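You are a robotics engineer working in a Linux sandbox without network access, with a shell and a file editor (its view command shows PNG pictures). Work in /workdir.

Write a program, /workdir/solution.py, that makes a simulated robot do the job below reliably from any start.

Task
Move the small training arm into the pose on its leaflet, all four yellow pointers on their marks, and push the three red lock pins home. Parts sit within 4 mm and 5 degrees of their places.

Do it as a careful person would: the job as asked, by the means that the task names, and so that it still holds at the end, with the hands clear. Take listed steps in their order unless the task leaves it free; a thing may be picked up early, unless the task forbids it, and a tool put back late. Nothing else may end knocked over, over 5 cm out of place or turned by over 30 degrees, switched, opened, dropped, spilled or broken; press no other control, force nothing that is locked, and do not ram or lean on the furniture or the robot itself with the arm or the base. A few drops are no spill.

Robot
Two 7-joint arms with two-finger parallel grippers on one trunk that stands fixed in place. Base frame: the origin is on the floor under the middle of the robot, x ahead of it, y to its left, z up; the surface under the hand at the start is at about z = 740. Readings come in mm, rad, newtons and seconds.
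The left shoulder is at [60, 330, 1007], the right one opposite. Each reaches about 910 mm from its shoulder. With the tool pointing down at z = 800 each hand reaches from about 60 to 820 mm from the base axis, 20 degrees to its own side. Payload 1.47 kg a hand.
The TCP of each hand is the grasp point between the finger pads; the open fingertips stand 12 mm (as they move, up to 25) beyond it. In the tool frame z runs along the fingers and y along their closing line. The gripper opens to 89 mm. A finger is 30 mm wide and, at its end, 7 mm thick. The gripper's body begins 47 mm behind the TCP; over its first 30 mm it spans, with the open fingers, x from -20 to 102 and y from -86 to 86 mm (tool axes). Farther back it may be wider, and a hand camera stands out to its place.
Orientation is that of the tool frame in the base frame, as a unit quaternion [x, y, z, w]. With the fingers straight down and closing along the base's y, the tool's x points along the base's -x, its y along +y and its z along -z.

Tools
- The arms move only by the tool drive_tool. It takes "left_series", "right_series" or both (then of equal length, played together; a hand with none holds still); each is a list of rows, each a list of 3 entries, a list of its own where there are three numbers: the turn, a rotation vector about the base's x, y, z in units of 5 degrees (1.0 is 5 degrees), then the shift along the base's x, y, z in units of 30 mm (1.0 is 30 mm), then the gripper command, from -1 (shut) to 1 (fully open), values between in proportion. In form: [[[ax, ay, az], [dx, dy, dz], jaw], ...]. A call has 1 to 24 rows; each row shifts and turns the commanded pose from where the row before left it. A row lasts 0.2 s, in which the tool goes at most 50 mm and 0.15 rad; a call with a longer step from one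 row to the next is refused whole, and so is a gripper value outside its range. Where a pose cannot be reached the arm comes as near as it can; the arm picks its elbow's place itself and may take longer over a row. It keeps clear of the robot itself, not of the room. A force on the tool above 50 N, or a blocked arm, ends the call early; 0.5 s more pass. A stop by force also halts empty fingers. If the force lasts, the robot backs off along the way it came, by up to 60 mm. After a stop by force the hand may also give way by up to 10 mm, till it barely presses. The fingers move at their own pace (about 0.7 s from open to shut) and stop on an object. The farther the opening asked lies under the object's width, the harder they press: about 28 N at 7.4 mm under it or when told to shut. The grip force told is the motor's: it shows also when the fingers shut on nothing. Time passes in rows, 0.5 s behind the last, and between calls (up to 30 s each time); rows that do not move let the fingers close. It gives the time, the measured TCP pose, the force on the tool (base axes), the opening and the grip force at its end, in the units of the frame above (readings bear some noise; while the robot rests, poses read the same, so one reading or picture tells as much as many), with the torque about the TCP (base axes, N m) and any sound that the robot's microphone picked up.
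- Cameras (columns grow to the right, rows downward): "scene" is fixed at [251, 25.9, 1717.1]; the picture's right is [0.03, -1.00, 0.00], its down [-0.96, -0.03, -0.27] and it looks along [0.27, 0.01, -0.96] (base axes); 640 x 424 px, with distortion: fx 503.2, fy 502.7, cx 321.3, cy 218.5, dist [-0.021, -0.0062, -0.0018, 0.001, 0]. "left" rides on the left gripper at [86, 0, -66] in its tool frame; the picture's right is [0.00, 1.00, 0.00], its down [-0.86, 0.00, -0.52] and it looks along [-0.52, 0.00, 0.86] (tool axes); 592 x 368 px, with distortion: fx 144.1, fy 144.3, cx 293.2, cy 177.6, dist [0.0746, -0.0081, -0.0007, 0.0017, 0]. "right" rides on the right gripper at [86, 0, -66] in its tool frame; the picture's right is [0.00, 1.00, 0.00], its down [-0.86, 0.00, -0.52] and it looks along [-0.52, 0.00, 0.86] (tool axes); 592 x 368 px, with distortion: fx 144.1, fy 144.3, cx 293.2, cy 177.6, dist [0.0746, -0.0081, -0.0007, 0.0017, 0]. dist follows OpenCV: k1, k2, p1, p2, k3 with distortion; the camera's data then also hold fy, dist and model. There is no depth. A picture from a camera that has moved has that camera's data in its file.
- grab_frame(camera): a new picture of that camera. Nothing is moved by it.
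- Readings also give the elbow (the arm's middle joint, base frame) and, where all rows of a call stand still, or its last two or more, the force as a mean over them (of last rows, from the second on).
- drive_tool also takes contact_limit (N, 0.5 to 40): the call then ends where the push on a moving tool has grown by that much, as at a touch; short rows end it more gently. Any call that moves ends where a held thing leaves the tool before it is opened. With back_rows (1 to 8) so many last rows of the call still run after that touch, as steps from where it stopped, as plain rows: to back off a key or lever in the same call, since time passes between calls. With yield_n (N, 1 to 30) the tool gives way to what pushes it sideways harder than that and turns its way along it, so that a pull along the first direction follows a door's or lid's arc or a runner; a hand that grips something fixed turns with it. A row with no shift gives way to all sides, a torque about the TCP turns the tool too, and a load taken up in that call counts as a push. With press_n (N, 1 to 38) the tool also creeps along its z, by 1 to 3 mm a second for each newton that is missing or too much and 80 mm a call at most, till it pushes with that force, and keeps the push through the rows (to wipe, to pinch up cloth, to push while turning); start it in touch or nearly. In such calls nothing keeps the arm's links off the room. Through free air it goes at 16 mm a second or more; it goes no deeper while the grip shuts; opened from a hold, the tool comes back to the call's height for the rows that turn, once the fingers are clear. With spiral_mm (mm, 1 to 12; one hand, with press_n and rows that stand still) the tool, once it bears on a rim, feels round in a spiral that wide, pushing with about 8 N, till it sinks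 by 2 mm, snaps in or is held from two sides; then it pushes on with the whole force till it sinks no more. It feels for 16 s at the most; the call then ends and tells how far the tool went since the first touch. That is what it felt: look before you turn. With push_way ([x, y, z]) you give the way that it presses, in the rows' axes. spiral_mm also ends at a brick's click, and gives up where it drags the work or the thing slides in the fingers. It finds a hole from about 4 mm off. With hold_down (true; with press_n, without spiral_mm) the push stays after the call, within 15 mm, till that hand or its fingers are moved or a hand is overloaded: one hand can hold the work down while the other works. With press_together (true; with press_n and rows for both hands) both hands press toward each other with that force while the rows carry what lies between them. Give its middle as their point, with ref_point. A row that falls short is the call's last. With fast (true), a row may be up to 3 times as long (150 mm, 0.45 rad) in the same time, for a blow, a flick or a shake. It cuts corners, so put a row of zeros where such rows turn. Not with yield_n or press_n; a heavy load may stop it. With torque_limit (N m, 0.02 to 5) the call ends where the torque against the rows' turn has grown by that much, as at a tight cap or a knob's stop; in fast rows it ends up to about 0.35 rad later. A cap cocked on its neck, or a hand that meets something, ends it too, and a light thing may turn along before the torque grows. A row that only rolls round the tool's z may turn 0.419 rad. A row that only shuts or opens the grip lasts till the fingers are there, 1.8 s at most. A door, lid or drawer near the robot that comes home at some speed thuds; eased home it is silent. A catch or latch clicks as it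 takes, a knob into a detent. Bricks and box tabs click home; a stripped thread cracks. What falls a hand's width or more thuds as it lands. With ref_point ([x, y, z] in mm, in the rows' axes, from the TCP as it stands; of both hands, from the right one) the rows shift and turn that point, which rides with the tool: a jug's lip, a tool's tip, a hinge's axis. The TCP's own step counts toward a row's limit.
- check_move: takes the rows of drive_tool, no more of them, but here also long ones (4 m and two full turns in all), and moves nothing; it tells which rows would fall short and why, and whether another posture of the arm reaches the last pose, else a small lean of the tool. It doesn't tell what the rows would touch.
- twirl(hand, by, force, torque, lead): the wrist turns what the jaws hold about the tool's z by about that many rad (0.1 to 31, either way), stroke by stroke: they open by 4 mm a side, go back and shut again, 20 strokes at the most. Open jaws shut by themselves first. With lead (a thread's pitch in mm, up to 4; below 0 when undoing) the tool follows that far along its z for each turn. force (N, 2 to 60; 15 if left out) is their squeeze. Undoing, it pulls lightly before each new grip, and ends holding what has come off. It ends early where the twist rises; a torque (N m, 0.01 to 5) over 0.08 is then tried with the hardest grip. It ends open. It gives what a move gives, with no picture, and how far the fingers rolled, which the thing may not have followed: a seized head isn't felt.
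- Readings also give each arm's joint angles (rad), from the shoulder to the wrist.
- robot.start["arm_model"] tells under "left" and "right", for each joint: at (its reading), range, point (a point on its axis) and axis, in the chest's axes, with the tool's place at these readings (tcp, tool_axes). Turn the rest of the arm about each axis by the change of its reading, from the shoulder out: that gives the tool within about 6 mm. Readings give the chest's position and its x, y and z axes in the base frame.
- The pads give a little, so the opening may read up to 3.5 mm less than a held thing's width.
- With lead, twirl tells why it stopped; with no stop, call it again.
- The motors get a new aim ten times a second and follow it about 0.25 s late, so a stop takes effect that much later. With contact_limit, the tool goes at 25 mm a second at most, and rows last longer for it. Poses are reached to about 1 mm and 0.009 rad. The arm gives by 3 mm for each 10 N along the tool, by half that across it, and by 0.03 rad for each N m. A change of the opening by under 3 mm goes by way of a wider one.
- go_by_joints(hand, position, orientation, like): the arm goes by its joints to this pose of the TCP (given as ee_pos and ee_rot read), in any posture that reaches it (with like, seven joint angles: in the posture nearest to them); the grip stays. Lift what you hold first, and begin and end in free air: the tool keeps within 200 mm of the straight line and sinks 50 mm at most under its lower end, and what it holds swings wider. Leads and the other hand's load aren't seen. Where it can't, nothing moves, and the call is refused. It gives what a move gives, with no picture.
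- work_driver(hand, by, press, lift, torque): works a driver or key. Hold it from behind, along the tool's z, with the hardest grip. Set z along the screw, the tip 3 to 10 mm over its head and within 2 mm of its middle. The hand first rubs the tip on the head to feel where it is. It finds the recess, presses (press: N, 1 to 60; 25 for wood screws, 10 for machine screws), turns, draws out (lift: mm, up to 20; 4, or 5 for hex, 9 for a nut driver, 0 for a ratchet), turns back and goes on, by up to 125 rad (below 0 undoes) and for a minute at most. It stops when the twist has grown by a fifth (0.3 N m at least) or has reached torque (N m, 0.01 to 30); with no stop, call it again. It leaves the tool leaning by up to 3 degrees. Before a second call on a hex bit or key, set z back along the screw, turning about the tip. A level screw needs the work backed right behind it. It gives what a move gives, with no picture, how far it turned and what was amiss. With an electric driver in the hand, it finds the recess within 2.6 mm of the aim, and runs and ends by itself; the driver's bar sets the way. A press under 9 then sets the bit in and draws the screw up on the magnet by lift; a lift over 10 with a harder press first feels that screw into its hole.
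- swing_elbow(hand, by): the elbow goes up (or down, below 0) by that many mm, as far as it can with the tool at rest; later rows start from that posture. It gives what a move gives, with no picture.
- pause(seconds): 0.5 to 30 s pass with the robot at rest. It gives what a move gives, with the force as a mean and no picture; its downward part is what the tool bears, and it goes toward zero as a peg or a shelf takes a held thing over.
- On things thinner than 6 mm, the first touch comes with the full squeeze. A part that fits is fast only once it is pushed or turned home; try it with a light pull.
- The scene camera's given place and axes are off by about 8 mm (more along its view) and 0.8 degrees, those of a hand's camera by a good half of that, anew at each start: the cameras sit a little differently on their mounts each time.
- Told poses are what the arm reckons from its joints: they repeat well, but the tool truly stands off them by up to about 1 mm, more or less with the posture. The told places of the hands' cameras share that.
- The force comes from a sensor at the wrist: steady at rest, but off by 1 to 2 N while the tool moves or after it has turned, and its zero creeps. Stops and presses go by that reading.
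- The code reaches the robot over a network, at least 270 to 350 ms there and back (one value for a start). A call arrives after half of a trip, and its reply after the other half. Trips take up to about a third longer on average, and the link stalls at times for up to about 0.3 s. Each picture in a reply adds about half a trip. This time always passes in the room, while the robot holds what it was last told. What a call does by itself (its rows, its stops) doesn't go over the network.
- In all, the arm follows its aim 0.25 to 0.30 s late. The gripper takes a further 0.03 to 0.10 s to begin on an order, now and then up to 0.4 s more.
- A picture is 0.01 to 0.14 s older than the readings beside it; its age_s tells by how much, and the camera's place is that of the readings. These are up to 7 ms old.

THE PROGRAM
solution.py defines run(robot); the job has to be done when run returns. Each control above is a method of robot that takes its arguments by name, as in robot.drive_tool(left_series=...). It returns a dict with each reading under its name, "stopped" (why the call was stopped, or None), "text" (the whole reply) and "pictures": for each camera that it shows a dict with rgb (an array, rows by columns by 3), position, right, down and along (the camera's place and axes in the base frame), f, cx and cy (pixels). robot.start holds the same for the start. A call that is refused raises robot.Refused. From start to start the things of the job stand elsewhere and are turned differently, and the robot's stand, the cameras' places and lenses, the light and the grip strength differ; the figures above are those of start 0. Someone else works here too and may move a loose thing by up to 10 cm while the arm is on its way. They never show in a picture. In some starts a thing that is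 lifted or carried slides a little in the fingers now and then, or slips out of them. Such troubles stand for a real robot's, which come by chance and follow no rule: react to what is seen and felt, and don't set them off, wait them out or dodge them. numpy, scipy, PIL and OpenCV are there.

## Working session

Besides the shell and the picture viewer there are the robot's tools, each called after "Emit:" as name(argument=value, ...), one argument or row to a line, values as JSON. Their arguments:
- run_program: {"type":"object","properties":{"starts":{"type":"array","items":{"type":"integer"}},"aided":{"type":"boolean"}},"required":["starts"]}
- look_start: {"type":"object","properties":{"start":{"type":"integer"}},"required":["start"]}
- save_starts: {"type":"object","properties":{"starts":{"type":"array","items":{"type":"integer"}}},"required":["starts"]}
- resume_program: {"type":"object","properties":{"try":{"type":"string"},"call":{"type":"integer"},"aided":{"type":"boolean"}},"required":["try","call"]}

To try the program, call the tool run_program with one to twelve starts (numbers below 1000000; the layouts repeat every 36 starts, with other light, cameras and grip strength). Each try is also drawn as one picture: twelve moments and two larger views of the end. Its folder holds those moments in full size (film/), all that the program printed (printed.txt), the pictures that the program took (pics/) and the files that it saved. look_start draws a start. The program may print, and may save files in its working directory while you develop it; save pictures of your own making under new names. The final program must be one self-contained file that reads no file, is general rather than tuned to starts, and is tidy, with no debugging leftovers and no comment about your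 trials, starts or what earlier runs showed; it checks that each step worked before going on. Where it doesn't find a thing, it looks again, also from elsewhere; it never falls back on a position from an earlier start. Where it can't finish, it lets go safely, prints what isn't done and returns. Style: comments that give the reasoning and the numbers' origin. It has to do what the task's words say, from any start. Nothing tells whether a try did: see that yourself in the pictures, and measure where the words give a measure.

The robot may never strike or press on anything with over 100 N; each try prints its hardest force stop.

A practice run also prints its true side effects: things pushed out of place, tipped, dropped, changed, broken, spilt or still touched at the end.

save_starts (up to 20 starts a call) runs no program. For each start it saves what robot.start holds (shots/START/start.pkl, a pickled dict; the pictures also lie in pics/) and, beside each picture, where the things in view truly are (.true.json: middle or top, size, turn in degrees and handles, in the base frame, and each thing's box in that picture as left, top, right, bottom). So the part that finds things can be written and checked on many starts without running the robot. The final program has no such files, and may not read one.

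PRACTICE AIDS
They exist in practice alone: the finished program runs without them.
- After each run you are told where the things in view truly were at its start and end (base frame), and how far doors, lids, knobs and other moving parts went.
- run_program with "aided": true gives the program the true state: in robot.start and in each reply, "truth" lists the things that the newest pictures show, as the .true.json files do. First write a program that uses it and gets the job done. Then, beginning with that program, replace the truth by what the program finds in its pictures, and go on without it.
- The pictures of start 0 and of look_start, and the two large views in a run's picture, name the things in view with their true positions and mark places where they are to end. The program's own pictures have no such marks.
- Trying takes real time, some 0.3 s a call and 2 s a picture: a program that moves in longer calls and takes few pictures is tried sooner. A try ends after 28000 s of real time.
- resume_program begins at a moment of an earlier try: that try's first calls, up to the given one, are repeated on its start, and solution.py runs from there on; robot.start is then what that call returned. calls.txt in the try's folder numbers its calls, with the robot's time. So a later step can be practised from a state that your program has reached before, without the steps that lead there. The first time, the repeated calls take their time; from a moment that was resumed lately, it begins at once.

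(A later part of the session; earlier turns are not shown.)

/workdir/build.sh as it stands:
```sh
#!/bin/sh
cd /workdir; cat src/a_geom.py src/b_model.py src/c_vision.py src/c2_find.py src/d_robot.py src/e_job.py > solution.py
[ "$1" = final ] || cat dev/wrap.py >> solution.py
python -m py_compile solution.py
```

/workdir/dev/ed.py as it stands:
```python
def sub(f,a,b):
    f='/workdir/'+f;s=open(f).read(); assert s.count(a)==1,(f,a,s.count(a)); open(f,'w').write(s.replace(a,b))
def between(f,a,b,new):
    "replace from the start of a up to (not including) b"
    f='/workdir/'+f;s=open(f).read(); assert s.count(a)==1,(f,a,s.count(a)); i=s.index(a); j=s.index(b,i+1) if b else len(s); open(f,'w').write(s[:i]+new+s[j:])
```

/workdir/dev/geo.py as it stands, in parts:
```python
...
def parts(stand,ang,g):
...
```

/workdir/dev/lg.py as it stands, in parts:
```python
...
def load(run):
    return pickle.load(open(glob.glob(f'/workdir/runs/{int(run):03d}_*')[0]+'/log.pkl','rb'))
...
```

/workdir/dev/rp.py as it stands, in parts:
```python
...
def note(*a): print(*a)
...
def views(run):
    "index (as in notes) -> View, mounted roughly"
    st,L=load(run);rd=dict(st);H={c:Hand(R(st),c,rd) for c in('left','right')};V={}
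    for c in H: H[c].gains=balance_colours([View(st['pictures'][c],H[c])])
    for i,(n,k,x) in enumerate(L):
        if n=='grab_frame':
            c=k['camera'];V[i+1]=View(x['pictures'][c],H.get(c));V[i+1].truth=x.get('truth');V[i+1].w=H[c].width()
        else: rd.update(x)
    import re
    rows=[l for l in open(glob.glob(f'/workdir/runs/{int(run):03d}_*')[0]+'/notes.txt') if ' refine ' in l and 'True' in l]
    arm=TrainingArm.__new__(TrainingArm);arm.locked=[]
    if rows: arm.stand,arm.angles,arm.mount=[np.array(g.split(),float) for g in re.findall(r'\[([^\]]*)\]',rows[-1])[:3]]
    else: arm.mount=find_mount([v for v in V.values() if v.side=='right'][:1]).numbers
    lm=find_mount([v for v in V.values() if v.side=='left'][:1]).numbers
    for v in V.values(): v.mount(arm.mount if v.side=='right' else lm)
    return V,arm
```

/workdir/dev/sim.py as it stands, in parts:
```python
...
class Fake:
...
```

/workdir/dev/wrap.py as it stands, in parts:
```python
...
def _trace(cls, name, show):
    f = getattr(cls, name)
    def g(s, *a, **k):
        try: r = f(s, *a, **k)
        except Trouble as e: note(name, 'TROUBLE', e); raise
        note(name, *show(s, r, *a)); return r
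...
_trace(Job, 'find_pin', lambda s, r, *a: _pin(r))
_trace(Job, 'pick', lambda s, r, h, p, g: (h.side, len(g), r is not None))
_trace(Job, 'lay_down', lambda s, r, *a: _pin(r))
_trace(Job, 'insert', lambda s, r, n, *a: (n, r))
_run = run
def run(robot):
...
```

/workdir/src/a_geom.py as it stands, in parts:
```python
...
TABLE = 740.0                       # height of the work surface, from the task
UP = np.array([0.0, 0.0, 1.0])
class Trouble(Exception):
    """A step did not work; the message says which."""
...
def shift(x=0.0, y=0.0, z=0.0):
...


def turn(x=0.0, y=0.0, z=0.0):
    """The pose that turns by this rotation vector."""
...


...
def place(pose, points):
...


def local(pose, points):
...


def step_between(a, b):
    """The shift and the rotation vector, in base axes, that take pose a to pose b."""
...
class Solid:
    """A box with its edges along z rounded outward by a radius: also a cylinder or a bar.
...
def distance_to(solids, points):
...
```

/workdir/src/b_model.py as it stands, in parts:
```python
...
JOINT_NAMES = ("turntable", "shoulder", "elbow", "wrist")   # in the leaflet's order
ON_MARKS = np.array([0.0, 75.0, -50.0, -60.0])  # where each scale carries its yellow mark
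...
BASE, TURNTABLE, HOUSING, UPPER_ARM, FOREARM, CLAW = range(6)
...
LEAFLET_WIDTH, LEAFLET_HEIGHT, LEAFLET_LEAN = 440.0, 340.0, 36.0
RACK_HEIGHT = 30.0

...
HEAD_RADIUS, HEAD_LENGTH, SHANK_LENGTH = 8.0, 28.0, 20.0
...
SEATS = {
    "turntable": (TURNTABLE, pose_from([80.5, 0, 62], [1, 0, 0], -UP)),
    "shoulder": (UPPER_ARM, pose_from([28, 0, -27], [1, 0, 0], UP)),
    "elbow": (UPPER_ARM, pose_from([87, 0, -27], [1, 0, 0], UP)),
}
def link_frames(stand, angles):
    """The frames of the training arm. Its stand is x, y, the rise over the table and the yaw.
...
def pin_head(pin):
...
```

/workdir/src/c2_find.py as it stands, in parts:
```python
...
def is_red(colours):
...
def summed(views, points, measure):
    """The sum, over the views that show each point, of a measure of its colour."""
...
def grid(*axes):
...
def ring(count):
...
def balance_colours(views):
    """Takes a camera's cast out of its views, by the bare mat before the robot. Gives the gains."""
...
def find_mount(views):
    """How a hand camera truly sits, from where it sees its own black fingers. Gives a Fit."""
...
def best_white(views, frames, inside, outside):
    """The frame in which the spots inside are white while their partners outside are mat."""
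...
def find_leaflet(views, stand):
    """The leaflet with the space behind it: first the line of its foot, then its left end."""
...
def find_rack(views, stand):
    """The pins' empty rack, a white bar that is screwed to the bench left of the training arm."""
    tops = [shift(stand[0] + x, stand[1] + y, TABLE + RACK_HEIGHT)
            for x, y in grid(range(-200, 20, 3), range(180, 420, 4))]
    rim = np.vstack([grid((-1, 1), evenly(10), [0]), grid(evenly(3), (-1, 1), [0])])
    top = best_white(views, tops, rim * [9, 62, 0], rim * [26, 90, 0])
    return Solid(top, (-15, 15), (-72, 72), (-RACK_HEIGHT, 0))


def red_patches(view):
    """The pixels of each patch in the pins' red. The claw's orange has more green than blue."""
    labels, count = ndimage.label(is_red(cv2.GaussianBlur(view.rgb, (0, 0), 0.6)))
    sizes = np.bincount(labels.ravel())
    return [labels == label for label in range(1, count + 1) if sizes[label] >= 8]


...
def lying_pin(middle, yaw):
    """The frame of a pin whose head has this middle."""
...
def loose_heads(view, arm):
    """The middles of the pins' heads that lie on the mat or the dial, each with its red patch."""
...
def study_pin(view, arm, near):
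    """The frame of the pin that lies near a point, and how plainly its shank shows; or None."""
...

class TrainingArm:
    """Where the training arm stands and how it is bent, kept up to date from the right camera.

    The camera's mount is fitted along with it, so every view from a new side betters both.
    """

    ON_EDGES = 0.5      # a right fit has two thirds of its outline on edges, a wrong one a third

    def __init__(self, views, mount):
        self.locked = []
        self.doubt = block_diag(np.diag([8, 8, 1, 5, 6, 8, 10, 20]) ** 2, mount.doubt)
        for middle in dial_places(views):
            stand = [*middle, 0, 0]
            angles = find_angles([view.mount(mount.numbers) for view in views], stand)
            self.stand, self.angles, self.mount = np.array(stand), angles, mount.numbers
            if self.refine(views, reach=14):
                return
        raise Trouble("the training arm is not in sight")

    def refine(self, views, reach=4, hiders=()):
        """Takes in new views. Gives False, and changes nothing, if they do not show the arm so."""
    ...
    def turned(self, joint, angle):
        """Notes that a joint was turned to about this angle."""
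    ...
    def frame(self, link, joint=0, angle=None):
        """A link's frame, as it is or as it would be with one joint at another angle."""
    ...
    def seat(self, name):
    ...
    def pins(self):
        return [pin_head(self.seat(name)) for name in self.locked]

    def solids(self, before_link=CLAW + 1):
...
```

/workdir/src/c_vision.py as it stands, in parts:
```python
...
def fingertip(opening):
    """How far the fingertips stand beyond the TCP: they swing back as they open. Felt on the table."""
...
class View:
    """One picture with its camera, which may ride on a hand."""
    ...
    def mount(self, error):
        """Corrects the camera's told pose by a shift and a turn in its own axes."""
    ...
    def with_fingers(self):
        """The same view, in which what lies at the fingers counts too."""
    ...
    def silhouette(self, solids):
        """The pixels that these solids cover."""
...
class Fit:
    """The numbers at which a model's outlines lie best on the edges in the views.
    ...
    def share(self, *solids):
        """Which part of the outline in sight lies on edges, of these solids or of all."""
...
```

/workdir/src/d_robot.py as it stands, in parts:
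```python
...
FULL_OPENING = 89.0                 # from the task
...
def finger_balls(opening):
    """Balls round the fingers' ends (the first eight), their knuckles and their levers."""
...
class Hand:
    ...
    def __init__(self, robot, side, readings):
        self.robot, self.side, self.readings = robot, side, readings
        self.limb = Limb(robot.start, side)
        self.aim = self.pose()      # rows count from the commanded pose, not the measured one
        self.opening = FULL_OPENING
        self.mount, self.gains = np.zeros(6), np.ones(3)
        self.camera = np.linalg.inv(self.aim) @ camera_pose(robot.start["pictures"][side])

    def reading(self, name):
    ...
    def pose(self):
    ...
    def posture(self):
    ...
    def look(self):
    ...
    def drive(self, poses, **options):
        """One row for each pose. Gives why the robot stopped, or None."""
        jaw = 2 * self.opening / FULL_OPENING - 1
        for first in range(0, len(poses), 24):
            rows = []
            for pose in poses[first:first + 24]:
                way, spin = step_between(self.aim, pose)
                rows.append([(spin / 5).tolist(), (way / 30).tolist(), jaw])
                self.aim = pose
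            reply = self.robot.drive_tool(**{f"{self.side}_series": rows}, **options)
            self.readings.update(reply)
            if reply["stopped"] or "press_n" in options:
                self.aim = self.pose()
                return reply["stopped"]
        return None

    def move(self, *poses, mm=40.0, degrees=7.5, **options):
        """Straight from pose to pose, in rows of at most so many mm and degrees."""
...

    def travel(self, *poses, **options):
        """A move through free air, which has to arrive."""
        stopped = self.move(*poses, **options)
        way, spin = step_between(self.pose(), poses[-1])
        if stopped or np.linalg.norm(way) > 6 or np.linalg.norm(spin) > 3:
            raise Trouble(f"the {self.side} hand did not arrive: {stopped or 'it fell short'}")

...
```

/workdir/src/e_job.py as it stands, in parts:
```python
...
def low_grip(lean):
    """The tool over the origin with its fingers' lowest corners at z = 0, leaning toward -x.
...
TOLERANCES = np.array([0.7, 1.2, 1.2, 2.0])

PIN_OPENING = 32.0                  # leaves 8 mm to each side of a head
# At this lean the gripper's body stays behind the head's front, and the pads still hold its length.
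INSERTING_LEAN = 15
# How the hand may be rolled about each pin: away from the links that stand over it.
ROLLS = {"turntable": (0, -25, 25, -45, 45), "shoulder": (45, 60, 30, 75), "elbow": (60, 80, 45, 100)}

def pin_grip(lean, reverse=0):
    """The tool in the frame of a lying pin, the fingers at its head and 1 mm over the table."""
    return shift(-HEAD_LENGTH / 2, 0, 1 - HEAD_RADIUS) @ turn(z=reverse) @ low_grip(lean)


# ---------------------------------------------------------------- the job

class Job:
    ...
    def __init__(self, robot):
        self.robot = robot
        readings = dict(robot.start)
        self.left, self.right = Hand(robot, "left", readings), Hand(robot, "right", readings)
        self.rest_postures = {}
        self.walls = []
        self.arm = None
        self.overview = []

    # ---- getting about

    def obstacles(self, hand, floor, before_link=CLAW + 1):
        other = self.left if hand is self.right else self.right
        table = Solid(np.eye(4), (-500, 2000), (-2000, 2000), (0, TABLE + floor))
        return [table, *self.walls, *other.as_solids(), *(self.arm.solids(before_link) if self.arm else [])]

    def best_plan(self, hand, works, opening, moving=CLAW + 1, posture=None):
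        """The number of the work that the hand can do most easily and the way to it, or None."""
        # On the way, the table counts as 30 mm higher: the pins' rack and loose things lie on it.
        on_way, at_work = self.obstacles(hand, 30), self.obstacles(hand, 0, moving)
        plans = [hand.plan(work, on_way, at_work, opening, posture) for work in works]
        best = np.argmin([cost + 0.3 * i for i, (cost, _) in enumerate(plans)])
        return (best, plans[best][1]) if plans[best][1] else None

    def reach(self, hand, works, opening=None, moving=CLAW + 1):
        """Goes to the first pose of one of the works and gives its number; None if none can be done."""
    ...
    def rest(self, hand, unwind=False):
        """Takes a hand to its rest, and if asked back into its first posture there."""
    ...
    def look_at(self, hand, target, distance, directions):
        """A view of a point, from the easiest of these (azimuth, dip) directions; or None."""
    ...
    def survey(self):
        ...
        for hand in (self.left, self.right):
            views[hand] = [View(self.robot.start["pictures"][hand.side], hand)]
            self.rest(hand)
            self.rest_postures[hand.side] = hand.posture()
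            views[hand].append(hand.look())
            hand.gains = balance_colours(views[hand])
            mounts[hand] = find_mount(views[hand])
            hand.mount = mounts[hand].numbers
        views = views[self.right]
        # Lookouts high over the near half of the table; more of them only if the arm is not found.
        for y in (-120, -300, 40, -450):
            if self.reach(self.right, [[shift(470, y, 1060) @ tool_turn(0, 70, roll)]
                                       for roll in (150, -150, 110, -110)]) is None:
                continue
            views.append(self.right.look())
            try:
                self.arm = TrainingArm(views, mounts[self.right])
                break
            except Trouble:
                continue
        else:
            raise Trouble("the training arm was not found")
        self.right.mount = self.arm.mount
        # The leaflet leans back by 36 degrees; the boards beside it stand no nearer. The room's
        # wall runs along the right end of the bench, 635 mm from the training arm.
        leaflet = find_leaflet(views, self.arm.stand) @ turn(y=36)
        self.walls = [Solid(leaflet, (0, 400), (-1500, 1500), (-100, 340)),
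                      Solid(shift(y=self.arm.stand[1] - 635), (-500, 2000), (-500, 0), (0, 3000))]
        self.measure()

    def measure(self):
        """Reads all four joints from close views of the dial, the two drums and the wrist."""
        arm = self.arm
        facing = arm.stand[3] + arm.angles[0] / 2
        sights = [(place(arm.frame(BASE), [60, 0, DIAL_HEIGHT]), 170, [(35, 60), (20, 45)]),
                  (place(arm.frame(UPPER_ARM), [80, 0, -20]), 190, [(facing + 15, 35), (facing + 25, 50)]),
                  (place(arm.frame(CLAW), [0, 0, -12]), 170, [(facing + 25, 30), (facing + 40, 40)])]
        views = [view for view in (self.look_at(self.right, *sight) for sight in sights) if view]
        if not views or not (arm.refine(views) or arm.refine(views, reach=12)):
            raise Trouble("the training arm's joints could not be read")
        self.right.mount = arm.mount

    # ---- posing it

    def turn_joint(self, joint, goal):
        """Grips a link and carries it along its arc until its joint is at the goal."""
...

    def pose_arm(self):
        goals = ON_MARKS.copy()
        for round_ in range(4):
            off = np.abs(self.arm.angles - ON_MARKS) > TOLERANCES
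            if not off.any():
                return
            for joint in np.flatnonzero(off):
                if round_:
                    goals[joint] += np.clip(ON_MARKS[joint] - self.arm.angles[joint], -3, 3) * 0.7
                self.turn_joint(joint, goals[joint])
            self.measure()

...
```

```bash
cd /workdir/dev && export OMP_NUM_THREADS=1 && python - <<'E'
from ed import *
sub('src/b_model.py','RACK_HEIGHT = 30.0','RACK_HEIGHT = 26.0')
sub('src/c2_find.py','rim * [9, 62, 0], rim * [26, 90, 0]','rim * [10, 61, 0], rim * [24, 86, 0]')
sub('src/c2_find.py','(-15, 15), (-72, 72)','(-14, 14), (-66, 66)')
E
cat > t9.py <<'E'
from sim import *
import json
def truth(s):
    n=[]
    for c in('scene','left','right'): n+=json.load(open(f'/workdir/shots/{s}/pics/000_{c}.true.json'))['things']
    b=np.array([x for x in n if x['name']=='training arm turntable'][0]['pivot'][:2])
    return b,{tuple(x['centre']):x['yaw'] for x in n if x['name']=='lock pin'}
def setup(s):
    r=Fake(s);J=Job(r);b,pins=truth(s)
    V=[View(r.start['pictures'][h.side],h) for h in (J.right,J.left)]
    for v in V: balance_colours([v]);v.mount(find_mount([v]).numbers)
    for h in (J.left,J.right): J.rest(h);J.rest_postures[h.side]=h.posture()
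    a=J.arm=TrainingArm.__new__(TrainingArm);a.locked=[];a.stand=np.r_[b,0,0];a.angles=ON_MARKS.copy()
    L=find_leaflet(V,a.stand);R=find_rack(V,a.stand);B=shift(*b,TABLE)
    J.walls=[L,R,Solid(B,(70,400),(-600,-165),(0,75)),Solid(B@shift(150)@turn(y=20),(0,300),(-700,-140),(0,400)),
      Solid(B@shift(160)@turn(y=20),(0,300),(550,1500),(0,400)),Solid(B,(320,900),(-700,1500),(0,2000)),Solid(shift(y=b[1] - 635), (-500, 2000), (-500, 0), (0, 3000))]
    return J,b,pins,L,R
def grip(lean,spin):
    if spin%180==0: return pin_grip(lean,spin)
    return shift(-4,0,1-HEAD_RADIUS)@turn(z=spin)@low_grip(lean)@shift(z=2)
GROUPS={'D':(32,[(15,0)]),'c':(32,[(l,r) for l in (0,-15,20,-30) for r in (0,180)]),'f':(32,[(l,r) for l in (-45,-60) for r in (0,180)]),
 'l':(64,[(l,r) for l in (0,-20,20,-45,-60) for r in (90,-90)]),'n':(24,[(l,r) for l in (0,-15,20,-30,-45) for r in (0,180)])}
def can(J,h,pin,g):
    o,gs=GROUPS[g];B=finger_balls(o)
    gs=[x for x in gs if (distance_to(J.walls+J.arm.solids(),place(pin@grip(*x),B[:,:3]))>B[:,3]).all()]
    if not gs: return None
    P=[pin@grip(*x) for x in gs]
    p=J.best_plan(h,[[shift(z=25)@q@shift(z=-45),shift(z=20)@q,q] for q in P],o);return None if p is None else gs[int(p[0])]
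def first(J,pin):
    for g in GROUPS:
        for h in (J.right,J.left)[:1 if g=='D' else 2]:
            k=can(J,h,pin,g)
            if k: return 'D' if g=='D' else f'{h.side[0].upper()}{g}{k[0]}'
    return 'NONE'
if __name__=='__main__':
  for s in range(int(sys.argv[1]),24,2):
    J,b,pins,L,R=setup(s);out=[];t=time.time()
    for c,yaw in pins.items():
        pin=shift(*c)@turn(z=yaw+90)@shift(4)
        out.append(f'({c[0]-b[0]:.0f},{c[1]-b[1]:.0f},{yaw+90:.0f}){first(J,pin)}')
    print(s,b,'leaf',(place(L.pose,L.half*[-1,1,-1]+[0,-10,100])[:2]-b).round(),'rack',(R.pose[:2,3]-b).round(),*out,'%.0fs'%(time.time()-t),flush=True)
E
(python t9.py 0 > /tmp/o0 2>&1 & python t9.py 1 > /tmp/o1 2>&1; wait); cat /tmp/o0 /tmp/o1 | sort -n
```

```text
0 [ 625. -165.] leaf [146. 451.] rack [-71. 304.] (47,212,171)Lc0 (-133,300,57)D (42,133,97)Lf-60 3s
1 [ 675. -115.] leaf [141. 372.] rack [-77. 300.] (16,396,55)Lc0 (-195,383,236)Rc-15 (-75,410,258)Lc0 1s
2 [625. -65.] leaf [132. 428.] rack [-74. 308.] (-152,351,268)Rc-30 (-56,176,-65)D (43,357,52)Lc0 2s
3 [ 625. -215.] leaf [108. 448.] rack [-77. 304.] (-11,197,267)Lc20 (64,302,238)Lc0 (-93,167,248)D 2s
4 [ 675. -165.] leaf [123. 444.] rack [-80. 300.] (-122,52,152)Rc20 (31,338,145)Lc-15 (9,423,-78)Lc0 2s
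5 [ 625. -165.] leaf [ 34. 328.] rack [-80. 300.] (38,415,32)Rc-30 (-11,183,256)Lf-45 (-138,178,59)D 2s
6 [ 675. -215.] leaf [136. 484.] rack [-80. 300.] (-124,110,41)D (40,391,57)Rc-30 (-15,286,86)Rc0 1s
7 [ 675. -365.] leaf [ 48. 367.] rack [-77. 308.] (-121,269,12)D (-28,322,-65)Rl0 (-108,177,3)D 1s
8 [ 725. -215.] leaf [105. 328.] rack [-71. 304.] (21,369,165)Lc-15 (-180,246,199)D (-110,206,-29)D 0s
9 [ 625. -215.] leaf [142. 358.] rack [-77. 304.] (27,342,215)Rc-15 (-249,363,98)D (-71,180,142)Rc20 1s
10 [ 675. -265.] leaf [ 57. 347.] rack [-74. 304.] (8,332,112)Lc-15 (-118,181,175)Rc20 (-14,163,13)Rf-45 2s
11 [625. -65.] leaf [ 48. 298.] rack [-74. 300.] (-92,132,-26)D (134,386,191)Ll20 (-163,390,81)D 1s
12 [ 675. -215.] leaf [ 93. 371.] rack [-71. 308.] (-179,266,221)D (-198,145,130)D (-119,179,100)D 0s
13 [ 625. -215.] leaf [ 41. 311.] rack [-74. 300.] (4,199,-88)Lc20 (-180,95,201)D (-167,145,198)Rc0 2s
14 [ 675. -165.] leaf [143. 323.] rack [-68. 308.] (-137,56,-34)D (-153,327,174)Rc0 (42,344,15)Rc-30 0s
15 [ 625. -115.] leaf [ 81. 344.] rack [-71. 304.] (15,326,255)Lc0 (-149,288,164)D (-145,359,244)Rc-15 1s
16 [ 675. -165.] leaf [130. 432.] rack [-77. 308.] (-187,160,255)D (-120,102,176)Rc20 (6,349,192)Rc-30 1s
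17 [ 675. -115.] leaf [144. 372.] rack [-74. 304.] (-19,174,34)Lc20 (-118,424,-32)Lc0 (57,228,-66)Lc-15 2s
18 [ 625. -115.] leaf [138. 324.] rack [-74. 304.] (-145,299,152)Rc0 (-75,190,13)D (59,235,48)Lc20 2s
19 [625. -65.] leaf [134. 308.] rack [-77. 304.] (-9,168,177)Rf-60 (-125,230,259)Rc-30 (60,237,79)Lc-30 2s
20 [ 675. -365.] leaf [124. 402.] rack [-80. 304.] (8,321,56)D (-12,130,93)NONE (-144,212,144)D 2s
21 [ 625. -115.] leaf [ 59. 418.] rack [-80. 300.] (-6,392,-20)Lc0 (-225,166,149)D (4,185,131)NONE 5s
22 [ 625. -115.] leaf [ 60. 347.] rack [-74. 308.] (-198,126,254)D (-195,375,-25)D (-129,361,230)Rc-30 1s
23 [ 725. -215.] leaf [ 32. 317.] rack [-74. 308.] (-103,182,178)Rc20 (-120,407,-28)Lc0 (-152,234,257)D 1s
```

```bash
cd /workdir/dev && export OMP_NUM_THREADS=1 && python - <<'E'
from ed import *
sub('src/c2_find.py','''    top = best_white(views, tops, rim * [10, 61, 0], rim * [24, 86, 0])
''','''    # Its front is white too, so the mat is sought farther off on that side.
    top = best_white(views, tops, rim * [10, 61, 0], rim * [28, 86, 0] - [9, 0, 0])
''')
sub('src/c2_find.py','''def red_patches(view):''','''def find_fixtures(views, stand):
    """What stands round the training arm. The bench's fixed fittings count as keep-out spaces."""
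    bench = shift(stand[0], stand[1], TABLE)
    boards = bench @ shift(150) @ turn(y=20)
    return [find_leaflet(views, stand), find_rack(views, stand),
            Solid(bench, (70, 400), (-600, -165), (0, 75)),         # the motor trainer
            Solid(boards, (0, 300), (-700, -140), (0, 400)),        # its board
            Solid(boards, (0, 300), (550, 1500), (0, 400)),         # the kits' boards
            Solid(bench, (320, 900), (-700, 1500), (0, 2000)),      # the room's back wall
            Solid(bench, (-1500, 900), (-1200, -635), (0, 2000))]   # its side wall


def red_patches(view):''')
sub('src/c2_find.py','''class TrainingArm:''','''def seated_depth(views, seat):
    """How deep a pin sits in a bush: 0 when home, less when it stands out, None with no pin."""
    def model(numbers):
        return [pin_head(seat @ shift(*numbers))]

    def redness(numbers):
        covered = [view.rgb[view.silhouette(model(numbers)) & ~view.silhouette(view.gripper)]
                   for view in views]
        return sum(is_red(colours).sum() for colours in covered) / max(sum(map(len, covered)), 1)

    guess = max(grid(range(-18, 3, 2), [0], [0]), key=redness)
    if redness(guess) < 0.35:
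        return None
    return Fit(views, model, guess, np.diag([3, 0.3, 0.3]) ** 2, 3).numbers[0]


def held_pin(view, grip):
    """How far the held pin has slid from its grip: along itself, across, and its tilt."""
    middle = view.tool @ np.linalg.inv(grip) @ shift(-HEAD_LENGTH / 2)

    def model(numbers):
        return [pin_head(middle @ shift(*numbers[:3]) @ turn(y=numbers[3]) @ shift(HEAD_LENGTH / 2))]

    fit = Fit([view.with_fingers()], model, np.zeros(4), np.diag([3, 1, 3, 10]) ** 2, 5)
    return fit.numbers, fit.share()


class TrainingArm:''')
sub('src/c2_find.py','''        self.locked = []
''','''        self.depths = {}            # of the pins that are in their bushes, by the joint's name
''')
sub('src/c2_find.py','''[pin_head(self.seat(name)) for name in self.locked]''','''[pin_head(self.seat(name) @ shift(depth)) for name, depth in self.depths.items()]''')
sub('src/d_robot.py','''        self.opening = FULL_OPENING
''','''        self.opening = FULL_OPENING
        self.hold = None            # while it holds a pin, the tool's pose in the pin's frame
        self.snaps = 0              # how often a catch was heard to take during its moves
''')
sub('src/d_robot.py','''            self.readings.update(reply)
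''','''            self.readings.update(reply)
            self.snaps += "snap" in (reply.get("heard") or "")
''')
between('src/e_job.py','PIN_OPENING = 32.0','# At this lean','''FINGER_ROOM = 8.0                   # to each side of a pin that is to be picked up
''')
between('src/e_job.py','def pin_grip(','# ---------------------------------------------------------------- the job','''def pin_grip(lean, spin=0):
    """The tool in the frame of a lying pin, the fingers 1 mm over the table.

    They close across the head, or at a spin of 90 degrees either way on the pin's two ends.
    """
    middle = (SHANK_LENGTH - HEAD_LENGTH) / 2 if spin % 180 else -HEAD_LENGTH / 2
    return shift(middle, 0, 1 - HEAD_RADIUS) @ turn(z=spin) @ low_grip(lean)


def pin_span(grip):
    return HEAD_LENGTH + SHANK_LENGTH if abs(grip[0, 1]) > 0.5 else 2 * HEAD_RADIUS


# Grips for bringing a pin out into the open: steep ones, lengthwise ones, and flat ones that reach
# under the training arm.
CARRYING_GRIPS = [[pin_grip(lean, spin) for lean in leans for spin in spins] for leans, spins in (
    ((0, -15, 20, -30), (0, 180)), ((0, -20, 20), (90, -90)),
    ((-45, -55), (0, 180)), ((-45, -55), (90, -90)))]


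def way_down(pose):
    """The way to a pose at the table: along the fingers, which keeps it low, then straight down."""
    return [shift(z=30) @ pose @ shift(z=-45), shift(z=25) @ pose, pose]


def alike(a, b, mm, degrees):
    way, spin = step_between(a, b)
    return np.linalg.norm(way) < mm and np.linalg.norm(spin) < degrees


''')
sub('src/e_job.py','        self.walls = []\n','        self.fixtures = []\n')
sub('src/e_job.py','*self.walls, *other','*self.fixtures, *other')
between('src/e_job.py','        # On the way, the table counts','        plans = [','''        # The table counts as higher for the loose things on it: pins, leads, the kits' parts.
        on_way, at_work = self.obstacles(hand, 30), self.obstacles(hand, 15, moving)
''')
between('src/e_job.py','        # The leaflet leans back by 36','    def measure','''        self.fixtures = find_fixtures(views + left_views, self.arm.stand)

''')
sub('src/e_job.py','''        views = views[self.right]
''','''        views, left_views = views[self.right], [view.mount(self.left.mount) for view in views[self.left]]
''')
sub('src/e_job.py','''            raise Trouble("the training arm's joints could not be read")
        self.right.mount = arm.mount
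''','''            raise Trouble("the training arm's joints could not be read")
        self.right.mount = arm.mount
        depths = {name: seated_depth(views, arm.seat(name)) for name in SEATS}
        arm.depths = {name: depth for name, depth in depths.items() if depth is not None}
''')
sub('src/e_job.py','''views = [view for view in (self.look_at(self.right, *sight) for sight in sights) if view]''','''views = [view for view in (self.look_with([self.right], *sight) for sight in sights) if view]''')
between('src/e_job.py','    def pose_arm(self):',None,'''    def joints_off(self):
        """The joints whose pointers are off their marks. One with a pin in it is never turned."""
        off = np.abs(self.arm.angles - ON_MARKS) > TOLERANCES
        return [joint for joint in np.flatnonzero(off) if JOINT_NAMES[joint] not in self.arm.depths]

    def pose_arm(self):
        for joint in self.joints_off():
            # A joint that was turned before and missed its mark gets an aim that makes up for it.
            miss = self.arm.angles[joint] - self.aims.get(joint, self.arm.angles[joint])
            aim = ON_MARKS[joint] - 0.6 * np.clip(miss, -2, 2)
            self.turn_joint(joint, aim)
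            self.aims[joint] = aim

    # ---- fetching a pin

    def find_pin(self, wanted=lambda middle: True, lookouts=None):
        """The frame of a loose pin, or None. Looks over the mat from more and more sides."""
        x, y = self.arm.stand[:2]
        sights = [(self.right, (x - 90, y + 220), 380, [(10, 65), (35, 55)]),
                  (self.left, (x - 30, y + 280), 350, [(-30, 60), (-10, 50)]),
                  (self.right, (x - 60, y - 60), 330, [(30, 65), (10, 50)]),
                  (self.right, (x - 250, y + 150), 330, [(20, 85), (30, 70)]),
                  (self.left, (x + 30, y + 130), 260, [(-70, 45), (-50, 45)]),
                  (self.right, (x + 60, y - 100), 280, [(30, 50), (45, 40)])]
        self.overview = []
        for hand, spot, distance, directions in sights[:lookouts]:
            view = self.look_with([hand], [*spot, TABLE], distance, directions)
            if not view:
                continue
            self.overview.append(view)
            middles = [middle for middle, _ in loose_heads(view, self.arm) if wanted(middle)]
            for middle in sorted(middles, key=lambda middle: middle[1]):
                # Only a close view tells at which end of the head the thin shank is.
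                for directions in ([(20, 80), (30, 60), (0, 50)], [(-40, 60), (60, 55), (-70, 40)]):
                    close = self.look_with([self.right, self.left], middle, 185, directions)
                    pin, plainness = study_pin(close, self.arm, middle) if close else (None, 0)
                    note('close', middle, close and close.side, plainness)
                    if plainness > 10:
                        return pin
        return None

    def look_with(self, hands, *sight):
        for hand in hands:
            self.rest(self.left if hand is self.right else self.right)
            view = self.look_at(hand, *sight)
            if view:
                return view
        return None

    def fingers_fit(self, pose, opening):
        balls = finger_balls(opening)
        gaps = distance_to(self.fixtures + self.arm.solids(), place(pose, balls[:, :3]))
        return (gaps > balls[:, 3] + 1).all()

    def pick(self, hand, pin, grips):
        """Picks a pin up with one of these grips. Gives False if none of them is in reach."""
        span = pin_span(grips[0])
        opening = span + 2 * FINGER_ROOM
        grips = [grip for grip in grips if self.fingers_fit(pin @ grip, opening)]
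        if not grips:
            return False
        self.rest(self.left if hand is self.right else self.right)
        chosen = self.reach(hand, [way_down(pin @ grip) for grip in grips], opening)
        if chosen is None:
            return False
        grip, above = grips[chosen], hand.aim
        note('grip', hand.side, span, np.degrees(np.arccos(-grip[2, 2])), hand.aim[:3, 3])
        try:
            for height in (25, 14):     # it may have been moved meanwhile, so look on the way down
                seen, _ = study_pin(hand.look(), self.arm, place(pin, [-HEAD_LENGTH / 2, 0, 0]))
                if seen is not None and seen[:3, 0] @ pin[:3, 0] < 0:
                    seen = seen @ shift(-HEAD_LENGTH) @ turn(z=180)
                note('seen', None if seen is None else (local(pin, seen[:3, 3]), step_between(pin, seen)[1][2].round(1)), _)
                if seen is None or not alike(seen, pin, 7, 15):
                    raise Trouble("the pin is no longer where it was")
                pin = seen
                hand.travel(shift(z=height) @ pin @ grip, contact_limit=4)
            # The fingers feel for the table, since only 7 mm of them reach past the pin's axis.
            down = shift(z=-1) @ pin @ grip @ shift(z=fingertip(0) - fingertip(opening))
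            hand.move(shift(z=-4) @ down, mm=2, contact_limit=3)
            touch = hand.pose()[2, 3]
            note('touch', touch - down[2, 3])
            if touch > down[2, 3] + 4:
                raise Trouble("the fingers came down on something")
            hand.move(shift(z=1.5) @ hand.aim @ shift(z=fingertip(opening) - fingertip(span)))
            if abs(hand.grip(0) - span) > 3.5:
                raise Trouble("the fingers missed the pin")
            hand.hold = shift(z=hand.pose()[2, 3] - touch - 1) @ grip
            if span < 20: note('held', *held_pin(hand.look(), hand.hold))
        finally:
            if hand.hold is None:
                hand.grip(opening)
            hand.travel(shift(z=max(0, TABLE + 25 - hand.aim[2, 3])) @ hand.aim, above, mm=20)
        return True

    def lay_down(self, hand):
        """Lays the held pin on free mat where the right hand takes it with ease. Gives its frame."""
        grip = hand.hold
        opening = pin_span(grip) + 2 * FINGER_ROOM
        spots = grid((450, 390, 510), (-60, 10, -130, 80, -200, 150), [TABLE])
        around = spots[:, None] + np.vstack([radius * ring(24) for radius in (8, 20, 32, 44, 56)])
        free = (summed(self.overview, around, mat) > 0.5).mean(1) > 0.98
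        for spot in spots[free]:
            pins = [lying_pin(spot + HEAD_RADIUS * UP, yaw) for yaw in (90, 50, 120, 0, -60)]
            chosen = self.reach(hand, [way_down(pin @ grip) for pin in pins])
            if chosen is not None:
                above, near, down = way_down(pins[chosen] @ grip)
                hand.travel(near)
                hand.move(shift(z=-5) @ down, mm=3, contact_limit=3)
                hand.move(shift(z=1) @ hand.aim)
                hand.let_go(opening)
                hand.travel(near, above)
                return pins[chosen]
        raise Trouble("there is no free place for the pin")

    def bring_out(self, pin, groups):
        """Takes a pin out into the open with either hand. Gives its new frame, or None."""
        for grips, hand in itertools.product(groups, (self.right, self.left)):
            if self.pick(hand, pin, grips):
                return self.lay_down(hand)
        return None

    def clear_ground(self):
        """Brings out the pins over which the posed arm will stand, where it is easy now."""
        frames = link_frames(self.arm.stand, ON_MARKS)
        shadow = np.linspace(frames[BASE][:2, 3], place(frames[CLAW], [72, 0, 0])[:2], 20)
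        left_there = []

        def wanted(middle):
            # An upright hand needs 75 mm beside the links' middle.
            return (np.linalg.norm(shadow - middle[:2], axis=1).min() < 75
                    and all(np.linalg.norm(middle - pin[:3, 3]) > 30 for pin in left_there))

        for _ in SEATS:
            pin = self.find_pin(wanted, lookouts=2)
            if pin is None:
                break
            if self.bring_out(pin, CARRYING_GRIPS[:2]) is None:
                left_there.append(pin)

    def fetch_pin(self):
        """Ends with a pin in the right hand, its tip pointing away from the camera."""
        grips = [pin_grip(INSERTING_LEAN)]
        pin = self.find_pin()
        if pin is None:
            raise Trouble("no loose pin is in sight")
        if not self.pick(self.right, pin, grips):
            pin = self.bring_out(pin, CARRYING_GRIPS)
            if pin is None or not self.pick(self.right, pin, grips):
                raise Trouble("a pin lies out of reach")

    # ---- pushing it home

    def line_up(self, name, grip):
        """Brings the right hand before a bush. Gives the tool's pose for each depth of the pin."""
        def poses(roll):
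            return lambda depth: self.arm.seat(name) @ turn(x=roll) @ shift(depth) @ grip

        ways = [poses(roll) for roll in ROLLS[name]]
        chosen = self.reach(self.right, [[at(STAND_OFF), at(0)] for at in ways])
        if chosen is None:
            raise Trouble(f"the {name}'s bush is out of reach")
        return ways[chosen]

    def felt_depth(self, name, grip):
        return local(self.arm.seat(name), (self.right.pose() @ np.linalg.inv(grip))[:3, 3])[0]

    def insert(self, name):
        hand, arm, grip = self.right, self.arm, self.right.hold
        at = self.line_up(name, grip)
        view = hand.look()
        note('held', *held_pin(view, grip))
        arm.refine([view], hiders=[pin_head(view.tool @ np.linalg.inv(grip))])
        snaps = hand.snaps
        def where(): return local(arm.seat(name), (hand.pose() @ np.linalg.inv(grip))[:3, 3])
        try:
            hand.travel(at(-SHANK_LENGTH - 8), contact_limit=5)
            hand.move(at(-8), mm=2, contact_limit=5)
            note('in', where())
            if self.felt_depth(name, grip) < -SHANK_LENGTH + 6:
                hand.drive([hand.aim] * 2, press_n=8, spiral_mm=4, push_way=arm.seat(name)[:3, 0].tolist())
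                note('spiral', where(), hand.readings['text'][-300:])
            # The catch takes at about 10 N; the arm gives 5 mm for each 10 N, so the aim lies deep.
            for force in (16, 26):
                if hand.snaps == snaps and -SHANK_LENGTH + 6 < self.felt_depth(name, grip) < 0:
                    hand.move(at(16), mm=2, contact_limit=force)
                    note('pushed', force, where())
            if hand.snaps == snaps and self.felt_depth(name, grip) < -6:
                raise Trouble(f"the {name}'s pin did not go in")
            hand.move(hand.pose())
            hand.let_go(2 * HEAD_RADIUS + 2 * FINGER_ROOM)
            arm.depths[name] = 0.0
        finally:
            hand.move(at(STAND_OFF), mm=10)
        if hand.snaps > snaps:
            self.caught.add(name)

    def push_home(self, name):
        """Pushes a pin that stands in its bush on, with the side of the shut fingers."""
        hand = self.right
        grip = shift(-HEAD_LENGTH) @ turn(y=180 - INSERTING_LEAN) @ shift(15, 0, -fingertip(0))
        hand.grip(0)
        at = self.line_up(name, grip)
        snaps = hand.snaps
        hand.move(at(16), mm=3, contact_limit=25)
        note('push_home', self.felt_depth(name, grip))
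        if hand.snaps > snaps or self.felt_depth(name, grip) > -1:
            self.caught.add(name)
        hand.move(at(STAND_OFF), mm=10)

    def pins_out(self):
        """The pins that were not both felt to catch and seen home; the camera tells that to 2 mm."""
        return [name for name in SEATS
                if name not in self.caught or self.arm.depths.get(name, -np.inf) < -3]

    # ---- the whole

    def step(self):
        """Looks how things stand and does what is next. Gives False when nothing is left to do."""
        if not self.arm:
            self.survey()
        self.measure()
        if not self.aims:
            self.clear_ground()
        if self.joints_off():
            self.pose_arm()
        elif not self.pins_out():
            return False
        elif self.pins_out()[0] in self.arm.depths:
            self.push_home(self.pins_out()[0])
        else:
            self.fetch_pin()
            self.insert(self.pins_out()[0])
        return True

    def empty_hands(self):
        for hand in (self.left, self.right):
            if hand.hold is not None and hand.grip(0) > 3:
                self.lay_down(hand)
            hand.hold = None

    def undone(self):
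        if not self.arm:
            return ["the training arm was not found"]
        return ([f"the {JOINT_NAMES[joint]}'s pointer is off its mark" for joint in self.joints_off()]
                + [f"the {name}'s pin is not home" for name in self.pins_out()])


def run(robot):
    job = Job(robot)
    for _ in range(20):             # 5 steps when all goes well
        try:
            job.empty_hands()
            if not job.step():
                break
        except (Trouble, robot.Refused) as trouble:
            print("Setback:", trouble)
    job.empty_hands()
    job.rest(job.left)
    job.rest(job.right)
    print("Not done: " + "; ".join(job.undone()) if job.undone() else "Done.")
''')
sub('src/e_job.py','''        self.overview = []

    # ---- getting about''','''        self.overview = []          # the latest views of the mat
        self.aims = {}              # by joint, the angle to which it was last carried
        self.caught = set()         # the pins that were felt to go home

    # ---- getting about''')
sub('src/e_job.py','''# How the hand may be rolled''','''STAND_OFF = -60.0                   # the depth from which a pin goes straight at its bush
# How the hand may be rolled''')
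sub('dev/wrap.py',"(h.side, len(g), r is not None)","(h.side, len(g), r)")
sub('dev/wrap.py',"_run = run","_trace(Job, 'measure', lambda s, r: ({k: round(float(v), 1) for k, v in s.arm.depths.items()},))\n_trace(Job, 'step', lambda s, r: ())\n_run = run")
sub('dev/rp.py','arm.locked=[]','arm.depths={}')
E
cd ..; ./build.sh
```

```text
(no output)
```

Emit:
run_program(
  starts=[0],
  aided=true,
)

```text
start 0: the program crashed; ended at 89 s after 37 calls; force stops 0; side effects: pose pin elbow is still touched; picture: runs/014_start0/film.png
truly, at the start (base frame, mm): lock pin middle [672.0, 47.0, 748.0], turned 81.0 degrees; lock pin middle [492.0, 135.0, 748.0], turned -33.0 degrees; lock pin middle [667.0, -32.0, 748.0], turned 7.0 degrees; green forearm middle [567.0, -96.0, 903.0], turned to -96.0 degrees (shut -105.0, open 20.0); blue upper arm middle [598.0, -132.0, 871.0], turned to 43.0 degrees (shut 30.0, open 120.0); orange claw middle [526.0, -47.0, 829.0], turned to 45.0 degrees (shut -80.0, open 80.0); training arm turntable middle [625.0, -166.0, 819.0], turned to 40.0 degrees (shut -60.0, open 60.0); brass thumb nut middle [455.0, 385.0, 748.0], turned 90.0 degrees; black lead middle [525.0, -380.0, 743.0]; blue gear motor middle [555.0, 385.0, 751.0], turned -90.0 degrees; brass thumb nut middle [449.0, 445.0, 748.0], turned 90.0 degrees; black plug middle [622.0, -353.0, 746.0], turned -90.0 degrees; rover wheel middle [556.0, 465.0, 771.0], turned -180.0 degrees; radio module middle [665.0, 360.0, 760.0], turned -88.0 degrees; brass thumb nut middle [455.0, 505.0, 748.0], turned 90.0 degrees; black plug middle [622.0, -407.0, 746.0], turned -90.0 degrees
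truly, at the end (base frame, mm): lock pin middle [672.0, 47.0, 748.0], turned 81.0 degrees; lock pin middle [492.0, 135.0, 748.0], turned -33.0 degrees; lock pin middle [445.0, 19.0, 749.0], turned 31.0 degrees; orange claw middle [526.0, -47.0, 829.0], turned to 45.0 degrees (shut -80.0, open 80.0); green forearm middle [567.0, -96.0, 903.0], turned to -96.0 degrees (shut -105.0, open 20.0); blue upper arm middle [598.0, -132.0, 871.0], turned to 43.0 degrees (shut 30.0, open 120.0); training arm turntable middle [625.0, -166.0, 819.0], turned to 40.0 degrees (shut -60.0, open 60.0); brass thumb nut middle [449.0, 445.0, 748.0], turned 90.0 degrees; brass thumb nut middle [455.0, 505.0, 748.0], turned 90.0 degrees; spacer sleeve middle [460.0, 580.0, 754.0], turned 90.0 degrees; brass thumb nut middle [455.0, 385.0, 748.0], turned 90.0 degrees; rover wheel middle [556.0, 465.0, 771.0], turned -180.0 degrees; blue gear motor middle [555.0, 385.0, 751.0], turned -90.0 degrees; leaflet middle [840.0, 64.0, 873.0], turned -95.0 degrees; black lead middle [525.0, -380.0, 743.0]; radio module middle [665.0, 360.0, 760.0], turned -88.0 degrees
truly, parts that move: green forearm turns from -105 (shut) to 20 (open) degrees: -96 at the start, -96 to -96 on the way, -96 at the end; blue upper arm turns from 30 (shut) to 120 (open) degrees: 43 at the start, 43 to 43 on the way, 43 at the end; orange claw turns from -80 (shut) to 80 (open) degrees: 45 at the start, 45 to 45 on the way, 45 at the end; training arm turntable turns from -60 (shut) to 60 (open) degrees: 40 at the start, 40 to 40 on the way, 40 at the end
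Traceback (most recent call last):
  File "solution.py", line 1517, in run
    try: _run(_Spy(robot))
         ~~~~^^^^^^^^^^^^^
  File "solution.py", line 1465, in run
    if not job.step():
           ~~~~~~~~^^
  File "solution.py", line 1495, in g
    try: r = f(s, *a, **k)
             ~^^^^^^^^^^^^
  File "solution.py", line 1435, in step
    self.clear_ground()
    ~~~~~~~~~~~~~~~~~^^
  File "solution.py", line 1349, in clear_ground
    if self.bring_out(pin, CARRYING_GRIPS[:2]) is None:
       ~~~~~~~~~~~~~~^^^^^^^^^^^^^^^^^^^^^^^^^
  File "solution.py", line 1331, in bring_out
    return self.lay_down(hand)
           ~~~~~~~~~~~~~^^^^^^
  File "solution.py", line 1495, in g
    try: r = f(s, *a, **k)
             ~^^^^^^^^^^^^
  File "solution.py", line 1322, in lay_down
    hand.let_go(opening)
    ^^^^^^^^^^^
AttributeError: 'Hand' object has no attribute 'let_go'
```

```bash
cd /workdir/dev && python - <<'E'
from ed import *
sub('src/d_robot.py','''    def travel(self''','''    def let_go(self, opening):
        self.hold = None
        self.grip(opening)

    def travel(self''')
E
cd ..; ./build.sh; python -m pyflakes solution.py 2>&1 | head; cat runs/014*/notes.txt
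```

```text
python3.13: No module named pyflakes
   16 7 refine 3 True 0.8 [ 625.1 -164.5   -1.1    0.6] [ 39.3  43.  -96.2  45.6] [-3.8  1.1  1.3  0.2  0.5  0.1] [40.0, 43.0, -96.0, 45.0]
   28 13 refine 3 True 0.86 [ 625.5 -164.4    0.2    0.8] [ 39.3  43.1 -96.1  45.5] [-3.8  1.1  0.9  0.2  0.6  0.2] [40.0, 43.0, -96.0, 45.0]
   28 13 measure {}
   48 20 close [668.  -41.8 748. ] right 140.35
   48 20 find_pin [667.1 -27.1 748. ] 96.67
   66 24 grip right 16.0 15.0 [666.6 -23.  842.5]
   66 25 seen (array([1.4, 0.5, 0. ]), np.float64(-1.3)) 67.31
   70 27 seen (array([-1.5,  0.8,  0. ]), np.float64(4.2)) 90.48
   75 29 touch -0.3
   77 32 held [ 1.   0.4 -1.7  7.6] 0.76
   80 33 pick right 8 True
   89 37 cpu 9.17
```

Emit:
run_program(
  starts=[0],
  aided=true,
)

```text
start 0: the program ran to its end; ended at 425 s after 199 calls; force stops 0; side effects: none; picture: runs/015_start0/film.png
truly, at the start (base frame, mm): lock pin middle [672.0, 47.0, 748.0], turned 81.0 degrees; lock pin middle [492.0, 135.0, 748.0], turned -33.0 degrees; lock pin middle [667.0, -32.0, 748.0], turned 7.0 degrees; green forearm middle [567.0, -96.0, 903.0], turned to -96.0 degrees (shut -105.0, open 20.0); blue upper arm middle [598.0, -132.0, 871.0], turned to 43.0 degrees (shut 30.0, open 120.0); orange claw middle [526.0, -47.0, 829.0], turned to 45.0 degrees (shut -80.0, open 80.0); training arm turntable middle [625.0, -166.0, 819.0], turned to 40.0 degrees (shut -60.0, open 60.0); brass thumb nut middle [455.0, 385.0, 748.0], turned 90.0 degrees; black lead middle [525.0, -380.0, 743.0]; blue gear motor middle [555.0, 385.0, 751.0], turned -90.0 degrees; brass thumb nut middle [449.0, 445.0, 748.0], turned 90.0 degrees; black plug middle [622.0, -353.0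, 746.0], turned -90.0 degrees; rover wheel middle [556.0, 465.0, 771.0], turned -180.0 degrees; radio module middle [665.0, 360.0, 760.0], turned -88.0 degrees; brass thumb nut middle [455.0, 505.0, 748.0], turned 90.0 degrees; black plug middle [622.0, -407.0, 746.0], turned -90.0 degrees
truly, at the end (base frame, mm): lock pin middle [569.0, -222.0, 805.0], turned 140.0 degrees; lock pin middle [594.0, -142.0, 916.0], turned -90.0 degrees; lock pin middle [594.0, -157.0, 859.0], turned -90.0 degrees; brass thumb nut middle [449.0, 445.0, 748.0], turned 90.0 degrees; brass thumb nut middle [455.0, 505.0, 748.0], turned 90.0 degrees; spacer sleeve middle [460.0, 580.0, 754.0], turned 90.0 degrees; brass thumb nut middle [455.0, 385.0, 748.0], turned 90.0 degrees; rover wheel middle [556.0, 465.0, 771.0], turned -180.0 degrees; black lead middle [525.0, -380.0, 743.0]; red lead middle [525.0, -490.0, 743.0]; green forearm middle [625.0, -126.0, 947.0], turned to -51.2 degrees (shut -105.0, open 20.0); blue upper arm middle [625.0, -149.0, 888.0], turned to 74.7 degrees (shut 30.0, open 120.0); blue gear motor middle [555.0, 385.0, 751.0], turned -90.0 degrees; black plug middle [622.0, -407.0, 746.0], turned -90.0 degrees; black plug middle [622.0, -353.0, 746.0], turned -90.0 degrees; training arm turntable middle [624.0, -166.0, 819.0], turned to -0.4 degrees (shut -60.0, open 60.0)
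truly, parts that move: green forearm turns from -105 (shut) to 20 (open) degrees: -96 at the start, -96.2 to -50 on the way, -51.2 at the end; blue upper arm turns from 30 (shut) to 120 (open) degrees: 43 at the start, 42.8 to 75.6 on the way, 74.7 at the end; orange claw turns from -80 (shut) to 80 (open) degrees: 45 at the start, -59.9 to 45.4 on the way, -59.9 at the end; training arm turntable turns from -60 (shut) to 60 (open) degrees: 40 at the start, -0.4 to 40 on the way, -0.4 at the end
Done.
```

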